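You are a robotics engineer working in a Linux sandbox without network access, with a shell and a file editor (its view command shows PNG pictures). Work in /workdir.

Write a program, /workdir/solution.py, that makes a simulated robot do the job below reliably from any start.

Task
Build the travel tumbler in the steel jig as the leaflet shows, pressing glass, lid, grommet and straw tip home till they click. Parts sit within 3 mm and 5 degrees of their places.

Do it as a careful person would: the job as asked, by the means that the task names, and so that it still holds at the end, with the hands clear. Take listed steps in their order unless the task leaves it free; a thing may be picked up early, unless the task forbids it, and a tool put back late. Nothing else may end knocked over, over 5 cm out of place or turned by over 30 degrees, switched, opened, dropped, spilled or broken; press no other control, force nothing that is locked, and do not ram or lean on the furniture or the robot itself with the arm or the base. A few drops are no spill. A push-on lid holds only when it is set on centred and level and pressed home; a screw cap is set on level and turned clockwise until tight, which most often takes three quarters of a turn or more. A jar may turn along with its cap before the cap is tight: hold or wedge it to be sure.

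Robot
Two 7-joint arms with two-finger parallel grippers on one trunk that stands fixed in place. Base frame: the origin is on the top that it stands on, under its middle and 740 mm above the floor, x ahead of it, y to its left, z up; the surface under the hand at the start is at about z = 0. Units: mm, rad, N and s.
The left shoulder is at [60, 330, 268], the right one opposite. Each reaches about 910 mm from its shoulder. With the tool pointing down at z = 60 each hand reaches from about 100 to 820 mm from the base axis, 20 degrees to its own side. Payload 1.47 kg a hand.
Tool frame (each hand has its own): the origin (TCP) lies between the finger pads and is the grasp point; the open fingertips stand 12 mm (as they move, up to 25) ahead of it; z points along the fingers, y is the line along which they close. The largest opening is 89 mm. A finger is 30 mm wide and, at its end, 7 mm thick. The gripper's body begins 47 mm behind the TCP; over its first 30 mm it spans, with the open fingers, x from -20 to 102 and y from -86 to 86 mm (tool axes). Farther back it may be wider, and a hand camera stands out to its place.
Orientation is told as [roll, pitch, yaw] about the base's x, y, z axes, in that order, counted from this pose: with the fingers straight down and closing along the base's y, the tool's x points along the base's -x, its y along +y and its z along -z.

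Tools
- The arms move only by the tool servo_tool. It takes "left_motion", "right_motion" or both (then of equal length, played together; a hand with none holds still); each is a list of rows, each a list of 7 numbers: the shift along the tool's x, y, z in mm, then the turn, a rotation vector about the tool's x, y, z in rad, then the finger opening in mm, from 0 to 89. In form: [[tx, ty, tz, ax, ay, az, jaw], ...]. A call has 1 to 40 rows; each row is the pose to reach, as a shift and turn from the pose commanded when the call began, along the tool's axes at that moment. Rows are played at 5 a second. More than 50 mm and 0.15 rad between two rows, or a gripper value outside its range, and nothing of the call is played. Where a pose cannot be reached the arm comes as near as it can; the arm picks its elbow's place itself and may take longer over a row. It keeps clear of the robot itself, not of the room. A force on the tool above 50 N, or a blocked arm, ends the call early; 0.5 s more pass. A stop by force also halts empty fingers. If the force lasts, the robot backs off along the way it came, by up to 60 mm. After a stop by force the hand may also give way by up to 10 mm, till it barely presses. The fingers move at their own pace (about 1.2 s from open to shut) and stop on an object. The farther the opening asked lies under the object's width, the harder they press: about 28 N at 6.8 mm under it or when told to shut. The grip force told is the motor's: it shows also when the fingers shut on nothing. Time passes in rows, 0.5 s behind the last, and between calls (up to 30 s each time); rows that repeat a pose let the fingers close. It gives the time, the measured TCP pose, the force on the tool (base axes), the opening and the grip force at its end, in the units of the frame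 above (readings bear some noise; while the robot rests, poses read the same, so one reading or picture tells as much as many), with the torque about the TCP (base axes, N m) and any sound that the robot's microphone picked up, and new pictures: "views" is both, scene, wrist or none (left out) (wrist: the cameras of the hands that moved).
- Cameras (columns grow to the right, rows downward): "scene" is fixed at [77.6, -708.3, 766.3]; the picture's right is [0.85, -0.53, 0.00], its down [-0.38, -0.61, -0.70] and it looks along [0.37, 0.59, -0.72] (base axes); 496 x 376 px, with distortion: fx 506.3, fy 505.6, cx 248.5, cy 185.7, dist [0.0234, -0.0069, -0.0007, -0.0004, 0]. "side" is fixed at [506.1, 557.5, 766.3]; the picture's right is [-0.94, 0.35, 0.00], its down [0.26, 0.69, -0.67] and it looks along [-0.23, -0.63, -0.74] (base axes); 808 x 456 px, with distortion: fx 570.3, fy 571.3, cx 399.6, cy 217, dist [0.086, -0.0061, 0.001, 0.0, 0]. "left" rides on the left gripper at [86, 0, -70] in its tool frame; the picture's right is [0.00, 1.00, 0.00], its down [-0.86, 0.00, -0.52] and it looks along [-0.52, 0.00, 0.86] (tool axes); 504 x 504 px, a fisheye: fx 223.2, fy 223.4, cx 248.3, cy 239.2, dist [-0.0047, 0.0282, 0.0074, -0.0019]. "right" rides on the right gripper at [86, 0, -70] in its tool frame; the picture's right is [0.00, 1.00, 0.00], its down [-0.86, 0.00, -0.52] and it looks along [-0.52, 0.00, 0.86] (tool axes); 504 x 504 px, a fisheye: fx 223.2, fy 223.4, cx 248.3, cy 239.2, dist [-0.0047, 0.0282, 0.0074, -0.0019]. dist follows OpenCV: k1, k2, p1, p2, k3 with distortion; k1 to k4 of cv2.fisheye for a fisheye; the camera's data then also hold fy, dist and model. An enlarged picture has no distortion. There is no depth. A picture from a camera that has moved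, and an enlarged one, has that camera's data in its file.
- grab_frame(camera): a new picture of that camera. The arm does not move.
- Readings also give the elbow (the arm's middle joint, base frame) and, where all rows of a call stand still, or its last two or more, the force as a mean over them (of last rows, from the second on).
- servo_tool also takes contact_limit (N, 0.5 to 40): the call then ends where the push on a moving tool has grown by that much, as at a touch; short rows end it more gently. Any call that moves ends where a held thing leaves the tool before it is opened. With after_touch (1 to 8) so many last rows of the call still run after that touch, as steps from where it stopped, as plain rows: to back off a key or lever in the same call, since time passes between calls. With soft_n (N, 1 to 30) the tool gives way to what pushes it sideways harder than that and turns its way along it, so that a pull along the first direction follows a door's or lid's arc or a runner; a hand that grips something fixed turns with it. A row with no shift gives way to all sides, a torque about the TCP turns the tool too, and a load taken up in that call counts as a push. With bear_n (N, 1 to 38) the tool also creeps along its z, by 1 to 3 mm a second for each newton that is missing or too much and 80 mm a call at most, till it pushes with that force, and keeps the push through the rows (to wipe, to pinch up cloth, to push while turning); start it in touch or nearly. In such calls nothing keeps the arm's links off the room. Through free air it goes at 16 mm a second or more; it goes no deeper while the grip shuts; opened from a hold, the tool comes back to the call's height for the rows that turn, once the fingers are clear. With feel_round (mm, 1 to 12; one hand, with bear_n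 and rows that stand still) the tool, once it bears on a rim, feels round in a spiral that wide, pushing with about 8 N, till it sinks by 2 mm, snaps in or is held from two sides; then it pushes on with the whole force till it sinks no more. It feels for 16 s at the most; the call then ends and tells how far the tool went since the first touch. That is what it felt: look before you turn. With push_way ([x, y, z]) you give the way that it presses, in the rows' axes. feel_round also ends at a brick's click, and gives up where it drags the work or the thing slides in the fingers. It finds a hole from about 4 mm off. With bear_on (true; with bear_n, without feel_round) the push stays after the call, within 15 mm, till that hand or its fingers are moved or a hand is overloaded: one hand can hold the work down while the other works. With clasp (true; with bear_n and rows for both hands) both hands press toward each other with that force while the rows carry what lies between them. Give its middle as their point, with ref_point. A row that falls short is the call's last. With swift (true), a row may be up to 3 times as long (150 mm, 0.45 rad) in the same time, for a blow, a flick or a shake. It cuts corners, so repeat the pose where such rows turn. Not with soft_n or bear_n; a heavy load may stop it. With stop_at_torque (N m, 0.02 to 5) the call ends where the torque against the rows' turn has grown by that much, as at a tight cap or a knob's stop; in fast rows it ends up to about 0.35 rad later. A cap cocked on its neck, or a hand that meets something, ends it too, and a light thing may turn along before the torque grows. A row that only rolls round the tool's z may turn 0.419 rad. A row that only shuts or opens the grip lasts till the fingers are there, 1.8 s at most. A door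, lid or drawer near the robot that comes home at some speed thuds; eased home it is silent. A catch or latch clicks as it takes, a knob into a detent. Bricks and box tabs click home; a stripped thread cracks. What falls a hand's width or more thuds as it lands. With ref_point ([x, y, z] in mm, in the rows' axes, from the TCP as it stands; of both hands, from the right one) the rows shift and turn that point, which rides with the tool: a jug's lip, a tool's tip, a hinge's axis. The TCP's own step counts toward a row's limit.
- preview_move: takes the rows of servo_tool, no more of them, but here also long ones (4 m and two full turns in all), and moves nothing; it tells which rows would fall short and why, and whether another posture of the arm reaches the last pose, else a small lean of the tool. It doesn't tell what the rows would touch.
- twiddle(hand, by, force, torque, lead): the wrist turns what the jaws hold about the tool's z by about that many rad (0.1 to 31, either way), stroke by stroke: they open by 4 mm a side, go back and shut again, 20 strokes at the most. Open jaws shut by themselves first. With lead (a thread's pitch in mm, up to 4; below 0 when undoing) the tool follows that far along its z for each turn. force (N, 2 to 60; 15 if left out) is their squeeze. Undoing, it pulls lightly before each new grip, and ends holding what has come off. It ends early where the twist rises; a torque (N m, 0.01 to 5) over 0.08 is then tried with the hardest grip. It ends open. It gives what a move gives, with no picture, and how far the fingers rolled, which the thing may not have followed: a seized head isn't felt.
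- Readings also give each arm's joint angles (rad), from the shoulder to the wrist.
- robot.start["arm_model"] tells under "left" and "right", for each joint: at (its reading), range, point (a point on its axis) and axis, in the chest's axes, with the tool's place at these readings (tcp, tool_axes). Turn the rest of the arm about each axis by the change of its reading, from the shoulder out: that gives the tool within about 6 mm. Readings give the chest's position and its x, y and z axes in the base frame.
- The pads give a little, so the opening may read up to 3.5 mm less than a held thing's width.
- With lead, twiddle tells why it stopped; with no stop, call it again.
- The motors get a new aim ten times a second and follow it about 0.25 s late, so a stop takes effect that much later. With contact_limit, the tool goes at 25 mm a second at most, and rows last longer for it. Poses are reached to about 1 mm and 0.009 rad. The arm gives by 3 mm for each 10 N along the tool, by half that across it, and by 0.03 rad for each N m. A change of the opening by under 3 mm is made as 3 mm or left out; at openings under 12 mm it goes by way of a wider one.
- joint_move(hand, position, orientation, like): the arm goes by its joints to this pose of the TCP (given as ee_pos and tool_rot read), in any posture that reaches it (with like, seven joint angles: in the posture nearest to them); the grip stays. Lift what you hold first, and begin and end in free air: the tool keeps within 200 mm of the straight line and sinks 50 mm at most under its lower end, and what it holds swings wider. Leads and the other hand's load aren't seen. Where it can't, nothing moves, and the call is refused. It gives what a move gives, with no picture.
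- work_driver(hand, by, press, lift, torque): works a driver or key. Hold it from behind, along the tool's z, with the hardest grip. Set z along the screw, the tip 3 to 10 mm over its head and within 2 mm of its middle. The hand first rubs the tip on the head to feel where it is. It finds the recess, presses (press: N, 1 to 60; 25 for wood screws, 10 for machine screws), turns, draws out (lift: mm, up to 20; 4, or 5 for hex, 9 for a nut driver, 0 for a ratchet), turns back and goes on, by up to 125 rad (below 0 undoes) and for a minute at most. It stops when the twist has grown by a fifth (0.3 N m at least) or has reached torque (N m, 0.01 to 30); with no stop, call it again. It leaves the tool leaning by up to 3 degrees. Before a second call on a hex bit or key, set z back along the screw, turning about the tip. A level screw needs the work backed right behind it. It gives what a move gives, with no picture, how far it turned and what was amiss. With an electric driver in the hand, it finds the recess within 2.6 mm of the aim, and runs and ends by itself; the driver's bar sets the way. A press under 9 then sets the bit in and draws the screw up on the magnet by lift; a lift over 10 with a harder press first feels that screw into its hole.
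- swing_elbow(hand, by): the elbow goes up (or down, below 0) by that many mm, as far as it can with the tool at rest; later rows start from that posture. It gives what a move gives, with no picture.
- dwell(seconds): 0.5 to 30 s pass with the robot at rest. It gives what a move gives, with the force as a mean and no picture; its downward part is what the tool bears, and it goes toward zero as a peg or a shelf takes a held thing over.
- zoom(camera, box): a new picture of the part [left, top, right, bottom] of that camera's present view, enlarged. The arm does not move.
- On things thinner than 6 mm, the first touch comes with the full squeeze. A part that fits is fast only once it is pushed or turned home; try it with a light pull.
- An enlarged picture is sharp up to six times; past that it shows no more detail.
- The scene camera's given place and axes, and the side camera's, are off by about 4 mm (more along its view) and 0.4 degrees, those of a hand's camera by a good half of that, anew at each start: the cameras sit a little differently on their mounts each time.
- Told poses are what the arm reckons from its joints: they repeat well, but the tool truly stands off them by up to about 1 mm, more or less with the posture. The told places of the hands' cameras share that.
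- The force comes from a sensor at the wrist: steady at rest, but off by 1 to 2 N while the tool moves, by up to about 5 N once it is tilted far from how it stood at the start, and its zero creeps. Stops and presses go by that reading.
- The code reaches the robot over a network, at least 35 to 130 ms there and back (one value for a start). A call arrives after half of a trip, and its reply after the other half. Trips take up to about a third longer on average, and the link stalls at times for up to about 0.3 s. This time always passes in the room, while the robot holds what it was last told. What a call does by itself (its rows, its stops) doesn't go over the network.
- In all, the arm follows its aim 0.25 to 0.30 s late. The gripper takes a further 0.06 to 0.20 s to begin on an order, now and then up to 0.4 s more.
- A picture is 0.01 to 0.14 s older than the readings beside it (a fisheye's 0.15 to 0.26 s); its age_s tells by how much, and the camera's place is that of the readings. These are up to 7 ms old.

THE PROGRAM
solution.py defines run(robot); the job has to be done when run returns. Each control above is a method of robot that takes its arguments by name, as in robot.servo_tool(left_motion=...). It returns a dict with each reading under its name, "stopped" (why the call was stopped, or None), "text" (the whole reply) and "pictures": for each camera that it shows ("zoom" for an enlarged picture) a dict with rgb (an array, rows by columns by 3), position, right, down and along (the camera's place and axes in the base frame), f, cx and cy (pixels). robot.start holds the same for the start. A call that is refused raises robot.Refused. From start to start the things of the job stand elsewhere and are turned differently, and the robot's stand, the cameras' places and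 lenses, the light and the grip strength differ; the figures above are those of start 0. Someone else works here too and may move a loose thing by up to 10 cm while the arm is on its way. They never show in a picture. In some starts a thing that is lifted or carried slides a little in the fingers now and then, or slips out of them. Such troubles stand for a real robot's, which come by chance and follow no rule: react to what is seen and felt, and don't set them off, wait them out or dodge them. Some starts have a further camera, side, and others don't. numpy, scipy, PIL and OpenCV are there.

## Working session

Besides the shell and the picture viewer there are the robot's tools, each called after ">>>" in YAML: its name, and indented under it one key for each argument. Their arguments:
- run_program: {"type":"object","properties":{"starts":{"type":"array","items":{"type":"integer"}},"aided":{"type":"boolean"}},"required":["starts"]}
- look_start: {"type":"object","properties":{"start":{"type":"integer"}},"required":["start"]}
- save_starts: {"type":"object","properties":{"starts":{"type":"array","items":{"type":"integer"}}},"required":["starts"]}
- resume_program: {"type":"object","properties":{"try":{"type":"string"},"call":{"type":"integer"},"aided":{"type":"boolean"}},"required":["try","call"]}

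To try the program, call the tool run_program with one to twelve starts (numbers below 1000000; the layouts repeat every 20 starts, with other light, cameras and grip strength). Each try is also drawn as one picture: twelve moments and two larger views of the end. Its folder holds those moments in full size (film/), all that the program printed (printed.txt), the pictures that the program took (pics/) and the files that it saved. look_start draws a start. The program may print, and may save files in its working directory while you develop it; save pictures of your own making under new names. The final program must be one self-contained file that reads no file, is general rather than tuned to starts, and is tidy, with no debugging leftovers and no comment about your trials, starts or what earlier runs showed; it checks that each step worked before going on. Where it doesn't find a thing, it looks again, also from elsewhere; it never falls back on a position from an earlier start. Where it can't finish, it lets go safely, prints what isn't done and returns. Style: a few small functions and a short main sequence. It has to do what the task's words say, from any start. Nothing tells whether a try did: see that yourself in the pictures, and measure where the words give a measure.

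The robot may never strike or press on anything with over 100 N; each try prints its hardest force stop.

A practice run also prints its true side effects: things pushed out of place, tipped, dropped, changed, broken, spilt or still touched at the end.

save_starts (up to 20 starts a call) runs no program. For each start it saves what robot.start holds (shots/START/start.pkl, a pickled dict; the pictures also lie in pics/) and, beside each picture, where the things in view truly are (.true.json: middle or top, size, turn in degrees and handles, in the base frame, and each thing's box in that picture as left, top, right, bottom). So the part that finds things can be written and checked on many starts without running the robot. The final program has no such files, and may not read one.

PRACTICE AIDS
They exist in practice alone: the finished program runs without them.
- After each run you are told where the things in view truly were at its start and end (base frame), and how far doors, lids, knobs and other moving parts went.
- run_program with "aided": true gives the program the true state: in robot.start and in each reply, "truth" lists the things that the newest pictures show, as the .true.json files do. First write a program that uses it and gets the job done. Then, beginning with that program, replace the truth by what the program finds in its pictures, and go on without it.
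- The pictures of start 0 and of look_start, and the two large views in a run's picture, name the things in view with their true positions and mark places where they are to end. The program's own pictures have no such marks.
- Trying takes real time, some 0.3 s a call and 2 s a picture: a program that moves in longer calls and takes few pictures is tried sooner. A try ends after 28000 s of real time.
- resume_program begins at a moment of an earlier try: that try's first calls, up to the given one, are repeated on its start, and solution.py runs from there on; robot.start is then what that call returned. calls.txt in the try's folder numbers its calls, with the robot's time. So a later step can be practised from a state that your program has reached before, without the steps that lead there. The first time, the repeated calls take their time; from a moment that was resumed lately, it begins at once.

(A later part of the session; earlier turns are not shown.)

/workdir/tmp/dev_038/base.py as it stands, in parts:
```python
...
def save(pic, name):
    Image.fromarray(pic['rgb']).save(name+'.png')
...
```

>>> run_program:
  starts: [304,305,306,307,308,309,310,311,314,317,321,323]
  aided: false

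```text
start 304: the program ran to its end; ended at 531 s after 287 calls; force stops 0; side effects: none; picture: runs/045_start304/film.png
truly, at the start (base frame, mm): steel jig middle [286.0, -123.0, 11.0], turned -170.0 degrees; silicone boot middle [288.0, 133.0, 19.0], turned 84.0 degrees; cork band middle [397.0, 122.0, 26.0], turned 84.0 degrees; carry ring middle [297.0, 225.0, 11.0], turned 144.0 degrees; long steel straw middle [406.0, -378.0, 103.0], turned 91.0 degrees; slim tumbler glass middle [407.0, 215.0, 70.0], turned 84.0 degrees; tumbler lid middle [405.0, -286.0, 19.0], turned 91.0 degrees; straw grommet middle [295.0, -288.0, 15.0], turned 91.0 degrees; straw tip middle [296.0, -380.0, 21.0], turned 91.0 degrees; tea towel middle [490.0, -599.0, 23.0], its own corners [[623.0, -512.0, 22.0], [606.0, -596.0, 1.0], [393.0, -636.0, 1.0], [513.0, -572.0, 45.0]], 24% lying open; tumbler leaflet middle [605.0, -32.0, 133.0], turned -88.0 degrees; red lid tray middle [351.0, -334.0, 15.0], turned -89.0 degrees; red body tray middle [347.0, 174.0, 7.0], turned -96.0 degrees
truly, at the end (base frame, mm): steel jig middle [286.0, -123.0, 11.0], turned -170.0 degrees; silicone boot middle [286.0, -123.0, 26.0], turned 84.0 degrees; cork band middle [286.0, -123.0, 95.0], turned 86.0 degrees; carry ring middle [286.0, -134.0, 122.0], turned -89.0 degrees; long steel straw middle [287.0, -123.0, 118.0], turned 92.0 degrees; slim tumbler glass middle [286.0, -123.0, 81.0], turned 85.0 degrees; tumbler lid middle [286.0, -123.0, 151.0], turned 91.0 degrees; straw grommet middle [286.0, -123.0, 164.0], turned 124.0 degrees; straw tip middle [286.0, -123.0, 219.0], turned 91.0 degrees; red lid tray middle [350.0, -334.0, 15.0], turned -89.0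 degrees; tea towel middle [490.0, -599.0, 23.0], its own corners [[623.0, -512.0, 22.0], [606.0, -596.0, 1.0], [393.0, -636.0, 1.0], [513.0, -572.0, 45.0]], 24% lying open; red body tray middle [347.0, 174.0, 7.0], turned -96.0 degrees
The tumbler is built.

start 305: the program ran to its end; ended at 557 s after 308 calls; force stops 0; side effects: none; picture: runs/045_start305/film.png
truly, at the start (base frame, mm): steel jig middle [362.0, 47.0, 11.0], turned -152.0 degrees; silicone boot middle [290.0, 215.0, 19.0], turned 85.0 degrees; cork band middle [400.0, 206.0, 26.0], turned 85.0 degrees; carry ring middle [298.0, 307.0, 11.0], turned 145.0 degrees; long steel straw middle [391.0, -257.0, 103.0], turned 87.0 degrees; slim tumbler glass middle [407.0, 300.0, 70.0], turned 85.0 degrees; tumbler lid middle [395.0, -165.0, 19.0], turned 87.0 degrees; straw grommet middle [285.0, -160.0, 15.0], turned 87.0 degrees; straw tip middle [281.0, -252.0, 21.0], turned 87.0 degrees; red lid tray middle [338.0, -210.0, 15.0], turned -93.0 degrees; tea towel middle [490.0, -499.0, 23.0], its own corners [[623.0, -412.0, 22.0], [606.0, -496.0, 1.0], [393.0, -536.0, 1.0], [514.0, -472.0, 45.0]], 24% lying open; tumbler leaflet middle [592.0, 63.0, 133.0], turned -90.0 degrees; red body tray middle [349.0, 257.0, 7.0], turned -95.0 degrees
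truly, at the end (base frame, mm): steel jig middle [362.0, 47.0, 11.0], turned -152.0 degrees; silicone boot middle [362.0, 48.0, 26.0], turned 85.0 degrees; cork band middle [362.0, 47.0, 95.0], turned 86.0 degrees; carry ring middle [362.0, 37.0, 122.0], turned -89.0 degrees; long steel straw middle [361.0, 47.0, 118.0], turned 84.0 degrees; slim tumbler glass middle [362.0, 48.0, 81.0], turned 86.0 degrees; tumbler lid middle [362.0, 48.0, 151.0], turned 29.0 degrees; straw grommet middle [362.0, 48.0, 164.0], turned 89.0 degrees; straw tip middle [362.0, 48.0, 219.0], turned 87.0 degrees; tea towel middle [490.0, -499.0, 23.0], its own corners [[623.0, -412.0, 22.0], [606.0, -496.0, 1.0], [393.0, -536.0, 1.0], [514.0, -472.0, 45.0]], 24% lying open; red body tray middle [349.0, 257.0, 7.0], turned -95.0 degrees; red lid tray middle [338.0, -210.0, 15.0], turned -93.0 degrees
Trying again: the lid is not where it was
The tumbler is built.

start 306: the program ran to its end; ended at 511 s after 272 calls; force stops 0; side effects: none; picture: runs/045_start306/film.png
truly, at the start (base frame, mm): steel jig middle [293.0, 4.0, 11.0], turned -14.0 degrees; silicone boot middle [278.0, 231.0, 19.0], turned 91.0 degrees; cork band middle [388.0, 233.0, 26.0], turned 91.0 degrees; carry ring middle [277.0, 324.0, 11.0], turned 151.0 degrees; long steel straw middle [398.0, -266.0, 103.0], turned 94.0 degrees; slim tumbler glass middle [387.0, 327.0, 70.0], turned 91.0 degrees; tumbler lid middle [392.0, -174.0, 19.0], turned 94.0 degrees; straw grommet middle [282.0, -181.0, 15.0], turned 94.0 degrees; straw tip middle [288.0, -273.0, 21.0], turned 94.0 degrees; tumbler leaflet middle [587.0, -4.0, 133.0], turned -92.0 degrees; red lid tray middle [340.0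, -224.0, 15.0], turned -86.0 degrees; red body tray middle [332.0, 279.0, 7.0], turned -89.0 degrees; tea towel middle [490.0, -499.0, 23.0], its own corners [[623.0, -412.0, 22.0], [606.0, -496.0, 1.0], [393.0, -536.0, 1.0], [514.0, -472.0, 45.0]], 24% lying open
truly, at the end (base frame, mm): steel jig middle [293.0, 4.0, 11.0], turned -14.0 degrees; silicone boot middle [293.0, 4.0, 26.0], turned 97.0 degrees; cork band middle [294.0, 5.0, 95.0], turned 93.0 degrees; carry ring middle [294.0, -7.0, 122.0], turned -88.0 degrees; long steel straw middle [293.0, 4.0, 118.0], turned 94.0 degrees; slim tumbler glass middle [293.0, 4.0, 81.0], turned 97.0 degrees; tumbler lid middle [293.0, 4.0, 151.0], turned 94.0 degrees; straw grommet middle [293.0, 4.0, 164.0], turned 90.0 degrees; straw tip middle [293.0, 3.0, 219.0], turned 92.0 degrees; tea towel middle [490.0, -499.0, 23.0], its own corners [[623.0, -412.0, 22.0], [606.0, -496.0, 1.0], [393.0, -536.0, 1.0], [514.0, -472.0, 45.0]], 24% lying open; red body tray middle [332.0, 279.0, 7.0], turned -89.0 degrees; red lid tray middle [341.0, -224.0, 15.0], turned -86.0 degrees
The tumbler is built.

start 307: the program ran to its end; ended at 548 s after 288 calls; force stops 0; side effects: none; picture: runs/045_start307/film.png
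truly, at the start (base frame, mm): steel jig middle [243.0, 47.0, 11.0], turned -21.0 degrees; silicone boot middle [232.0, 219.0, 19.0], turned 84.0 degrees; cork band middle [341.0, 207.0, 26.0], turned 84.0 degrees; carry ring middle [242.0, 311.0, 11.0], turned 144.0 degrees; long steel straw middle [347.0, -241.0, 103.0], turned 90.0 degrees; slim tumbler glass middle [351.0, 300.0, 70.0], turned 84.0 degrees; tumbler lid middle [348.0, -149.0, 19.0], turned 90.0 degrees; straw grommet middle [238.0, -148.0, 15.0], turned 90.0 degrees; straw tip middle [237.0, -240.0, 21.0], turned 90.0 degrees; tumbler leaflet middle [550.0, 54.0, 133.0], turned -89.0 degrees; red lid tray middle [293.0, -195.0, 15.0], turned -90.0 degrees; red body tray middle [291.0, 259.0, 7.0], turned -96.0 degrees; tea towel middle [440.0, -499.0, 23.0], its own corners [[573.0, -412.0, 22.0], [556.0, -496.0, 1.0], [343.0, -536.0, 1.0], [464.0, -472.0, 45.0]], 24% lying open
truly, at the end (base frame, mm): steel jig middle [243.0, 47.0, 11.0], turned -21.0 degrees; silicone boot middle [244.0, 48.0, 26.0], turned 65.0 degrees; cork band middle [243.0, 48.0, 95.0], turned 86.0 degrees; carry ring middle [244.0, 37.0, 122.0], turned -88.0 degrees; long steel straw middle [243.0, 47.0, 118.0], turned 81.0 degrees; slim tumbler glass middle [244.0, 48.0, 81.0], turned 84.0 degrees; tumbler lid middle [244.0, 48.0, 151.0], turned 90.0 degrees; straw grommet middle [244.0, 48.0, 164.0], turned 55.0 degrees; straw tip middle [243.0, 48.0, 219.0], turned 90.0 degrees; tea towel middle [440.0, -499.0, 23.0], its own corners [[573.0, -412.0, 22.0], [556.0, -496.0, 1.0], [343.0, -536.0, 1.0], [464.0, -472.0, 45.0]], 24% lying open; red body tray middle [291.0, 259.0, 7.0], turned -96.0 degrees; red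 lid tray middle [293.0, -195.0, 15.0], turned -90.0 degrees
Trying again: the grommet is not where it was
The tumbler is built.

start 308: the program ran to its end; ended at 552 s after 295 calls; force stops 0; side effects: none; picture: runs/045_start308/film.png
truly, at the start (base frame, mm): steel jig middle [310.0, -114.0, 11.0], turned -161.0 degrees; silicone boot middle [272.0, 130.0, 19.0], turned 80.0 degrees; cork band middle [381.0, 111.0, 26.0], turned 80.0 degrees; carry ring middle [288.0, 221.0, 11.0], turned 140.0 degrees; long steel straw middle [404.0, -357.0, 103.0], turned 99.0 degrees; slim tumbler glass middle [397.0, 204.0, 70.0], turned 80.0 degrees; tumbler lid middle [390.0, -266.0, 19.0], turned 99.0 degrees; straw grommet middle [281.0, -283.0, 15.0], turned 99.0 degrees; straw tip middle [296.0, -374.0, 21.0], turned 99.0 degrees; tumbler leaflet middle [611.0, -76.0, 133.0], turned -89.0 degrees; tea towel middle [490.0, -599.0, 23.0], its own corners [[623.0, -512.0, 22.0], [606.0, -596.0, 1.0], [393.0, -636.0, 1.0], [513.0, -572.0, 45.0]], 24% lying open; red body tray middle [335.0, 167.0, 7.0], turned -100.0 degrees; red lid tray middle [343.0, -321.0, 15.0], turned -81.0 degrees
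truly, at the end (base frame, mm): steel jig middle [310.0, -114.0, 11.0], turned -161.0 degrees; silicone boot middle [310.0, -114.0, 26.0], turned 82.0 degrees; cork band middle [310.0, -114.0, 95.0], turned 50.0 degrees; carry ring middle [310.0, -125.0, 122.0], turned -87.0 degrees; long steel straw middle [311.0, -114.0, 118.0], turned 101.0 degrees; slim tumbler glass middle [310.0, -114.0, 81.0], turned 80.0 degrees; tumbler lid middle [310.0, -114.0, 151.0], turned 100.0 degrees; straw grommet middle [310.0, -114.0, 164.0], turned 89.0 degrees; straw tip middle [310.0, -114.0, 220.0], turned 99.0 degrees; tea towel middle [490.0, -599.0, 23.0], its own corners [[623.0, -512.0, 22.0], [606.0, -596.0, 1.0], [393.0, -636.0, 1.0], [513.0, -572.0, 45.0]], 24% lying open; red lid tray middle [343.0, -321.0, 15.0], turned -81.0 degrees
Trying again: the cork band is not where it was
The tumbler is built.

start 309: the program ran to its end; ended at 543 s after 295 calls; force stops 0; side effects: none; picture: runs/045_start309/film.png
truly, at the start (base frame, mm): steel jig middle [295.0, -93.0, 11.0], turned 87.0 degrees; silicone boot middle [248.0, 142.0, 19.0], turned 89.0 degrees; cork band middle [358.0, 139.0, 26.0], turned 89.0 degrees; carry ring middle [250.0, 234.0, 11.0], turned 149.0 degrees; long steel straw middle [357.0, -375.0, 103.0], turned 96.0 degrees; slim tumbler glass middle [360.0, 233.0, 70.0], turned 89.0 degrees; tumbler lid middle [348.0, -284.0, 19.0], turned 96.0 degrees; straw grommet middle [238.0, -295.0, 15.0], turned 96.0 degrees; straw tip middle [247.0, -386.0, 21.0], turned 96.0 degrees; tumbler leaflet middle [545.0, -111.0, 133.0], turned -88.0 degrees; tea towel middle [440.0, -599.0, 23.0], its own corners [[573.0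, -512.0, 22.0], [556.0, -596.0, 1.0], [343.0, -636.0, 1.0], [463.0, -572.0, 45.0]], 24% lying open; red body tray middle [304.0, 187.0, 7.0], turned -91.0 degrees; red lid tray middle [298.0, -336.0, 15.0], turned -84.0 degrees
truly, at the end (base frame, mm): steel jig middle [295.0, -93.0, 11.0], turned 87.0 degrees; silicone boot middle [294.0, -93.0, 26.0], turned 89.0 degrees; cork band middle [295.0, -92.0, 95.0], turned 89.0 degrees; carry ring middle [294.0, -103.0, 122.0], turned -91.0 degrees; long steel straw middle [294.0, -94.0, 118.0], turned 96.0 degrees; slim tumbler glass middle [294.0, -93.0, 81.0], turned 89.0 degrees; tumbler lid middle [294.0, -93.0, 151.0], turned 96.0 degrees; straw grommet middle [294.0, -93.0, 164.0], turned 161.0 degrees; straw tip middle [294.0, -93.0, 219.0], turned 81.0 degrees; tea towel middle [440.0, -599.0, 23.0], its own corners [[573.0, -512.0, 22.0], [556.0, -596.0, 1.0], [343.0, -636.0, 1.0], [463.0, -572.0, 45.0]], 24% lying open; red lid tray middle [298.0, -336.0, 15.0], turned -84.0 degrees; red body tray middle [304.0, 187.0, 7.0], turned -91.0 degrees
The tumbler is built.

start 310: the program ran to its end; ended at 588 s after 306 calls; force stops 0; side effects: none; picture: runs/045_start310/film.png
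truly, at the start (base frame, mm): steel jig middle [287.0, 7.0, 11.0], turned 91.0 degrees; silicone boot middle [289.0, 215.0, 19.0], turned 93.0 degrees; cork band middle [399.0, 222.0, 26.0], turned 93.0 degrees; carry ring middle [284.0, 308.0, 11.0], turned 153.0 degrees; long steel straw middle [405.0, -267.0, 103.0], turned 90.0 degrees; slim tumbler glass middle [393.0, 316.0, 70.0], turned 93.0 degrees; tumbler lid middle [405.0, -175.0, 19.0], turned 90.0 degrees; straw grommet middle [295.0, -175.0, 15.0], turned 90.0 degrees; straw tip middle [296.0, -267.0, 21.0], turned 90.0 degrees; tumbler leaflet middle [600.0, 106.0, 133.0], turned -95.0 degrees; red body tray middle [341.0, 265.0, 7.0], turned -87.0 degrees; tea towel middle [490.0, -499.0, 23.0], its own corners [[623.0, -412.0, 22.0], [606.0, -496.0, 1.0], [393.0, -536.0, 1.0], [513.0, -472.0, 45.0]], 24% lying open; red lid tray middle [350.0, -222.0, 15.0], turned -90.0 degrees
truly, at the end (base frame, mm): steel jig middle [287.0, 7.0, 11.0], turned 91.0 degrees; silicone boot middle [287.0, 8.0, 26.0], turned 93.0 degrees; cork band middle [287.0, 9.0, 95.0], turned 92.0 degrees; carry ring middle [287.0, -3.0, 122.0], turned -90.0 degrees; long steel straw middle [287.0, 8.0, 118.0], turned 91.0 degrees; slim tumbler glass middle [287.0, 8.0, 81.0], turned 94.0 degrees; tumbler lid middle [287.0, 8.0, 151.0], turned 29.0 degrees; straw grommet middle [287.0, 8.0, 164.0], turned 90.0 degrees; straw tip middle [287.0, 8.0, 219.0], turned 90.0 degrees; tea towel middle [490.0, -499.0, 23.0], its own corners [[623.0, -412.0, 22.0], [606.0, -496.0, 1.0], [393.0, -536.0, 1.0], [513.0, -472.0, 45.0]], 24% lying open; red body tray middle [341.0, 265.0, 7.0], turned -87.0 degrees; red lid tray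 middle [350.0, -222.0, 15.0], turned -90.0 degrees
Trying again: the lid is not where it was
The tumbler is built.

start 311: the program ran to its end; ended at 510 s after 271 calls; force stops 0; side effects: none; picture: runs/045_start311/film.png
truly, at the start (base frame, mm): steel jig middle [355.0, 82.0, 11.0], turned 170.0 degrees; silicone boot middle [237.0, 264.0, 19.0], turned 87.0 degrees; cork band middle [347.0, 258.0, 26.0], turned 87.0 degrees; carry ring middle [242.0, 356.0, 11.0], turned 147.0 degrees; long steel straw middle [351.0, -200.0, 103.0], turned 96.0 degrees; slim tumbler glass middle [352.0, 352.0, 70.0], turned 87.0 degrees; tumbler lid middle [340.0, -108.0, 19.0], turned 96.0 degrees; straw grommet middle [231.0, -121.0, 15.0], turned 96.0 degrees; straw tip middle [241.0, -212.0, 21.0], turned 96.0 degrees; red lid tray middle [291.0, -161.0, 15.0], turned -84.0 degrees; tumbler leaflet middle [547.0, 70.0, 133.0], turned -87.0 degrees; red body tray middle [295.0, 308.0, 7.0], turned -93.0 degrees; tea towel middle [440.0, -449.0, 23.0], its own corners [[573.0, -362.0, 22.0], [556.0, -446.0, 1.0], [343.0, -486.0, 1.0], [463.0, -422.0, 45.0]], 24% lying open
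truly, at the end (base frame, mm): steel jig middle [355.0, 82.0, 11.0], turned 170.0 degrees; silicone boot middle [356.0, 82.0, 26.0], turned 77.0 degrees; cork band middle [356.0, 82.0, 95.0], turned 88.0 degrees; carry ring middle [356.0, 72.0, 122.0], turned -89.0 degrees; long steel straw middle [356.0, 82.0, 118.0], turned 98.0 degrees; slim tumbler glass middle [356.0, 82.0, 81.0], turned 85.0 degrees; tumbler lid middle [356.0, 82.0, 151.0], turned 97.0 degrees; straw grommet middle [356.0, 82.0, 164.0], turned 91.0 degrees; straw tip middle [356.0, 82.0, 219.0], turned 96.0 degrees; tea towel middle [440.0, -449.0, 23.0], its own corners [[573.0, -362.0, 22.0], [556.0, -446.0, 1.0], [343.0, -486.0, 1.0], [463.0, -422.0, 45.0]], 24% lying open; red body tray middle [295.0, 308.0, 7.0], turned -93.0 degrees
The tumbler is built.

start 314: the program ran to its end; ended at 563 s after 297 calls; force stops 0; side effects: none; picture: runs/045_start314/film.png
truly, at the start (base frame, mm): steel jig middle [260.0, 106.0, 11.0], turned -5.0 degrees; silicone boot middle [276.0, 355.0, 19.0], turned 80.0 degrees; cork band middle [384.0, 336.0, 26.0], turned 80.0 degrees; carry ring middle [292.0, 446.0, 11.0], turned 140.0 degrees; long steel straw middle [405.0, -141.0, 103.0], turned 98.0 degrees; slim tumbler glass middle [400.0, 429.0, 70.0], turned 80.0 degrees; tumbler lid middle [392.0, -50.0, 19.0], turned 98.0 degrees; straw grommet middle [283.0, -66.0, 15.0], turned 98.0 degrees; straw tip middle [296.0, -157.0, 21.0], turned 98.0 degrees; red lid tray middle [345.0, -105.0, 15.0], turned -82.0 degrees; tumbler leaflet middle [612.0, 124.0, 133.0], turned -88.0 degrees; tea towel middle [490.0, -399.0, 23.0], its own corners [[623.0, -312.0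, 22.0], [606.0, -396.0, 1.0], [393.0, -436.0, 1.0], [513.0, -372.0, 45.0]], 24% lying open; red body tray middle [338.0, 392.0, 7.0], turned -100.0 degrees
truly, at the end (base frame, mm): steel jig middle [260.0, 106.0, 11.0], turned -5.0 degrees; silicone boot middle [261.0, 107.0, 26.0], turned 63.0 degrees; cork band middle [260.0, 107.0, 95.0], turned 81.0 degrees; carry ring middle [260.0, 96.0, 122.0], turned -91.0 degrees; long steel straw middle [261.0, 106.0, 118.0], turned 101.0 degrees; slim tumbler glass middle [261.0, 107.0, 81.0], turned 81.0 degrees; tumbler lid middle [261.0, 107.0, 151.0], turned 37.0 degrees; straw grommet middle [261.0, 107.0, 164.0], turned 114.0 degrees; straw tip middle [261.0, 107.0, 220.0], turned 98.0 degrees; red body tray middle [338.0, 392.0, 7.0], turned -100.0 degrees; tea towel middle [490.0, -399.0, 23.0], its own corners [[623.0, -312.0, 22.0], [606.0, -396.0, 1.0], [393.0, -436.0, 1.0], [513.0, -372.0, 45.0]], 24% lying open
Trying again: the lid is not where it was
The tumbler is built.

start 317: the program ran to its end; ended at 567 s after 310 calls; force stops 0; side effects: none; picture: runs/045_start317/film.png
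truly, at the start (base frame, mm): steel jig middle [398.0, -98.0, 11.0], turned 67.0 degrees; silicone boot middle [274.0, 171.0, 19.0], turned 78.0 degrees; cork band middle [382.0, 149.0, 26.0], turned 78.0 degrees; carry ring middle [293.0, 262.0, 11.0], turned 138.0 degrees; long steel straw middle [400.0, -373.0, 103.0], turned 86.0 degrees; slim tumbler glass middle [401.0, 241.0, 70.0], turned 78.0 degrees; tumbler lid middle [407.0, -281.0, 19.0], turned 86.0 degrees; straw grommet middle [297.0, -273.0, 15.0], turned 86.0 degrees; straw tip middle [290.0, -364.0, 21.0], turned 86.0 degrees; tumbler leaflet middle [600.0, -101.0, 133.0], turned -95.0 degrees; tea towel middle [490.0, -599.0, 23.0], its own corners [[623.0, -512.0, 22.0], [606.0, -596.0, 1.0], [393.0, -636.0, 1.0], [514.0, -572.0, 45.0]], 24% lying open; red lid tray middle [348.0, -324.0, 15.0], turned -94.0 degrees; red body tray middle [337.0, 206.0, 7.0], turned -102.0 degrees
truly, at the end (base frame, mm): steel jig middle [398.0, -98.0, 11.0], turned 67.0 degrees; silicone boot middle [399.0, -97.0, 26.0], turned 81.0 degrees; cork band middle [399.0, -97.0, 95.0], turned 77.0 degrees; carry ring middle [399.0, -108.0, 122.0], turned -91.0 degrees; long steel straw middle [398.0, -97.0, 118.0], turned 86.0 degrees; slim tumbler glass middle [399.0, -97.0, 81.0], turned 80.0 degrees; tumbler lid middle [399.0, -97.0, 151.0], turned 85.0 degrees; straw grommet middle [399.0, -97.0, 164.0], turned 85.0 degrees; straw tip middle [398.0, -97.0, 219.0], turned 86.0 degrees; tea towel middle [490.0, -599.0, 23.0], its own corners [[623.0, -512.0, 22.0], [606.0, -596.0, 1.0], [393.0, -636.0, 1.0], [514.0, -572.0, 45.0]], 24% lying open; red lid tray middle [348.0, -324.0, 15.0], turned -94.0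 degrees; red body tray middle [337.0, 206.0, 7.0], turned -102.0 degrees
The tumbler is built.

start 321: the program ran to its end; ended at 586 s after 306 calls; force stops 0; side effects: none; picture: runs/045_start321/film.png
truly, at the start (base frame, mm): steel jig middle [200.0, 73.0, 11.0], turned 96.0 degrees; silicone boot middle [232.0, 242.0, 19.0], turned 91.0 degrees; cork band middle [342.0, 244.0, 26.0], turned 91.0 degrees; carry ring middle [230.0, 335.0, 11.0], turned 151.0 degrees; long steel straw middle [349.0, -251.0, 103.0], turned 91.0 degrees; slim tumbler glass middle [340.0, 338.0, 70.0], turned 91.0 degrees; tumbler lid middle [348.0, -159.0, 19.0], turned 91.0 degrees; straw grommet middle [238.0, -160.0, 15.0], turned 91.0 degrees; straw tip middle [239.0, -252.0, 21.0], turned 91.0 degrees; red lid tray middle [294.0, -207.0, 15.0], turned -89.0 degrees; tumbler leaflet middle [563.0, 52.0, 133.0], turned -91.0 degrees; tea towel middle [440.0, -499.0, 23.0], its own corners [[573.0, -412.0, 22.0], [556.0, -496.0, 1.0], [343.0, -536.0, 1.0], [464.0, -472.0, 45.0]], 24% lying open; red body tray middle [286.0, 290.0, 7.0], turned -89.0 degrees
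truly, at the end (base frame, mm): steel jig middle [200.0, 73.0, 11.0], turned 96.0 degrees; silicone boot middle [201.0, 73.0, 26.0], turned 116.0 degrees; cork band middle [201.0, 74.0, 95.0], turned 78.0 degrees; carry ring middle [202.0, 63.0, 122.0], turned -88.0 degrees; long steel straw middle [202.0, 73.0, 118.0], turned 91.0 degrees; slim tumbler glass middle [201.0, 73.0, 81.0], turned 91.0 degrees; tumbler lid middle [201.0, 73.0, 151.0], turned 91.0 degrees; straw grommet middle [201.0, 73.0, 164.0], turned 90.0 degrees; straw tip middle [202.0, 73.0, 219.0], turned 91.0 degrees; tea towel middle [440.0, -499.0, 23.0], its own corners [[573.0, -412.0, 22.0], [556.0, -496.0, 1.0], [343.0, -536.0, 1.0], [464.0, -472.0, 45.0]], 24% lying open; red body tray middle [286.0, 290.0, 7.0], turned -89.0 degrees; red lid tray middle [294.0, -207.0, 15.0], turned -89.0 degrees
Trying again: the cork band is not where it was
The tumbler is built.

start 323: the program ran to its end; ended at 546 s after 276 calls; force stops 0; side effects: none; picture: runs/045_start323/film.png
truly, at the start (base frame, mm): steel jig middle [226.0, 146.0, 11.0], turned 136.0 degrees; silicone boot middle [232.0, 347.0, 19.0], turned 93.0 degrees; cork band middle [342.0, 352.0, 26.0], turned 93.0 degrees; carry ring middle [228.0, 439.0, 11.0], turned 153.0 degrees; long steel straw middle [357.0, -187.0, 103.0], turned 91.0 degrees; slim tumbler glass middle [338.0, 446.0, 70.0], turned 93.0 degrees; tumbler lid middle [356.0, -95.0, 19.0], turned 91.0 degrees; straw grommet middle [246.0, -96.0, 15.0], turned 91.0 degrees; straw tip middle [247.0, -188.0, 21.0], turned 91.0 degrees; red lid tray middle [301.0, -143.0, 15.0], turned -89.0 degrees; tumbler leaflet middle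 [548.0, 171.0, 133.0], turned -95.0 degrees; tea towel middle [440.0, -399.0, 23.0], its own corners [[573.0, -312.0, 22.0], [556.0, -396.0, 1.0], [343.0, -436.0, 1.0], [463.0, -372.0, 45.0]], 24% lying open; red body tray middle [285.0, 396.0, 7.0], turned -87.0 degrees
truly, at the end (base frame, mm): steel jig middle [226.0, 146.0, 11.0], turned 136.0 degrees; silicone boot middle [225.0, 146.0, 26.0], turned 115.0 degrees; cork band middle [224.0, 147.0, 95.0], turned 96.0 degrees; carry ring middle [224.0, 135.0, 122.0], turned -92.0 degrees; long steel straw middle [225.0, 146.0, 118.0], turned 93.0 degrees; slim tumbler glass middle [225.0, 146.0, 81.0], turned 93.0 degrees; tumbler lid middle [225.0, 146.0, 151.0], turned 90.0 degrees; straw grommet middle [225.0, 146.0, 164.0], turned 90.0 degrees; straw tip middle [226.0, 146.0, 219.0], turned 90.0 degrees; tea towel middle [440.0, -399.0, 23.0], its own corners [[573.0, -312.0, 22.0], [556.0, -396.0, 1.0], [343.0, -436.0, 1.0], [463.0, -372.0, 45.0]], 24% lying open; red body tray middle [285.0, 396.0, 7.0], turned -87.0 degrees; tumbler leaflet middle [548.0, 171.0, 133.0], turned -95.0 degrees
The tumbler is built.
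```

```bash
cd /workdir && md5sum solution.py runs/044_start212/solution.py runs/045_start323/solution.py && tail -5 solution.py && cat runs/044_start*/printed.txt runs/045_start*/printed.txt | sort | uniq -c && python - <<'E'
from PIL import Image
import glob
fs=sorted(glob.glob('runs/045_start*/film.png'))
W=Image.new('RGB',(4*330,3*250))
for i,f in enumerate(fs):
    W.paste(Image.open(f).convert('RGB').crop((988,400,1252,600)).resize((330,250),Image.LANCZOS),((i%4)*330,(i//4)*250))
W.save('tmp/ends045.png')
E
```

```text
759313257b609643bf921a582f55b87a  solution.py
759313257b609643bf921a582f55b87a  runs/044_start212/solution.py
759313257b609643bf921a582f55b87a  runs/045_start323/solution.py
        print("The tumbler is built.")
    except Trouble as trouble:
        undone = [part.name for part in STEPS if part not in cell.built] or ["the last check"]
        print(f"Stopped: {trouble}. Not done: {', '.join(undone)}.")
    withdraw(cell)
     24 The tumbler is built.
      3 Trying again: the boot is not where it was
      1 Trying again: the carry ring is not where it was
      4 Trying again: the cork band is not where it was
      1 Trying again: the grommet is not where it was
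      3 Trying again: the lid is not where it was
```

View /workdir/tmp/ends045.png

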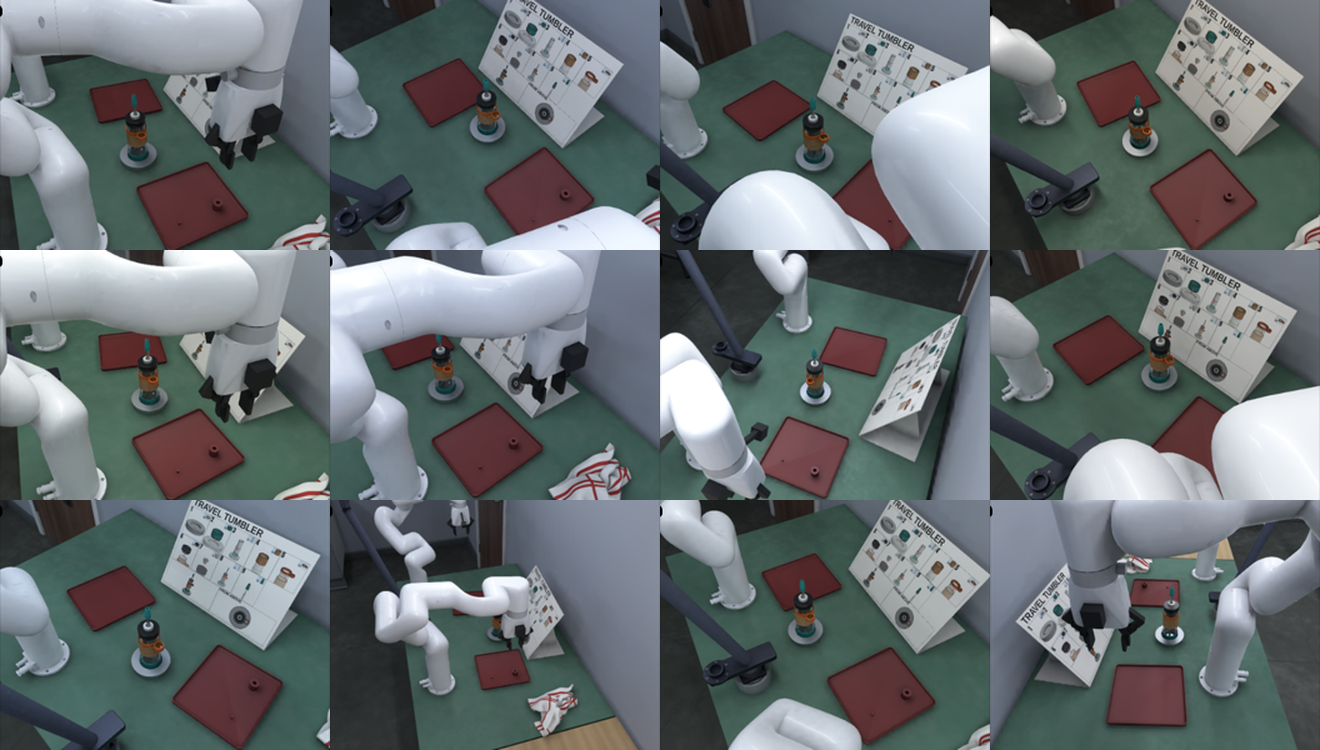

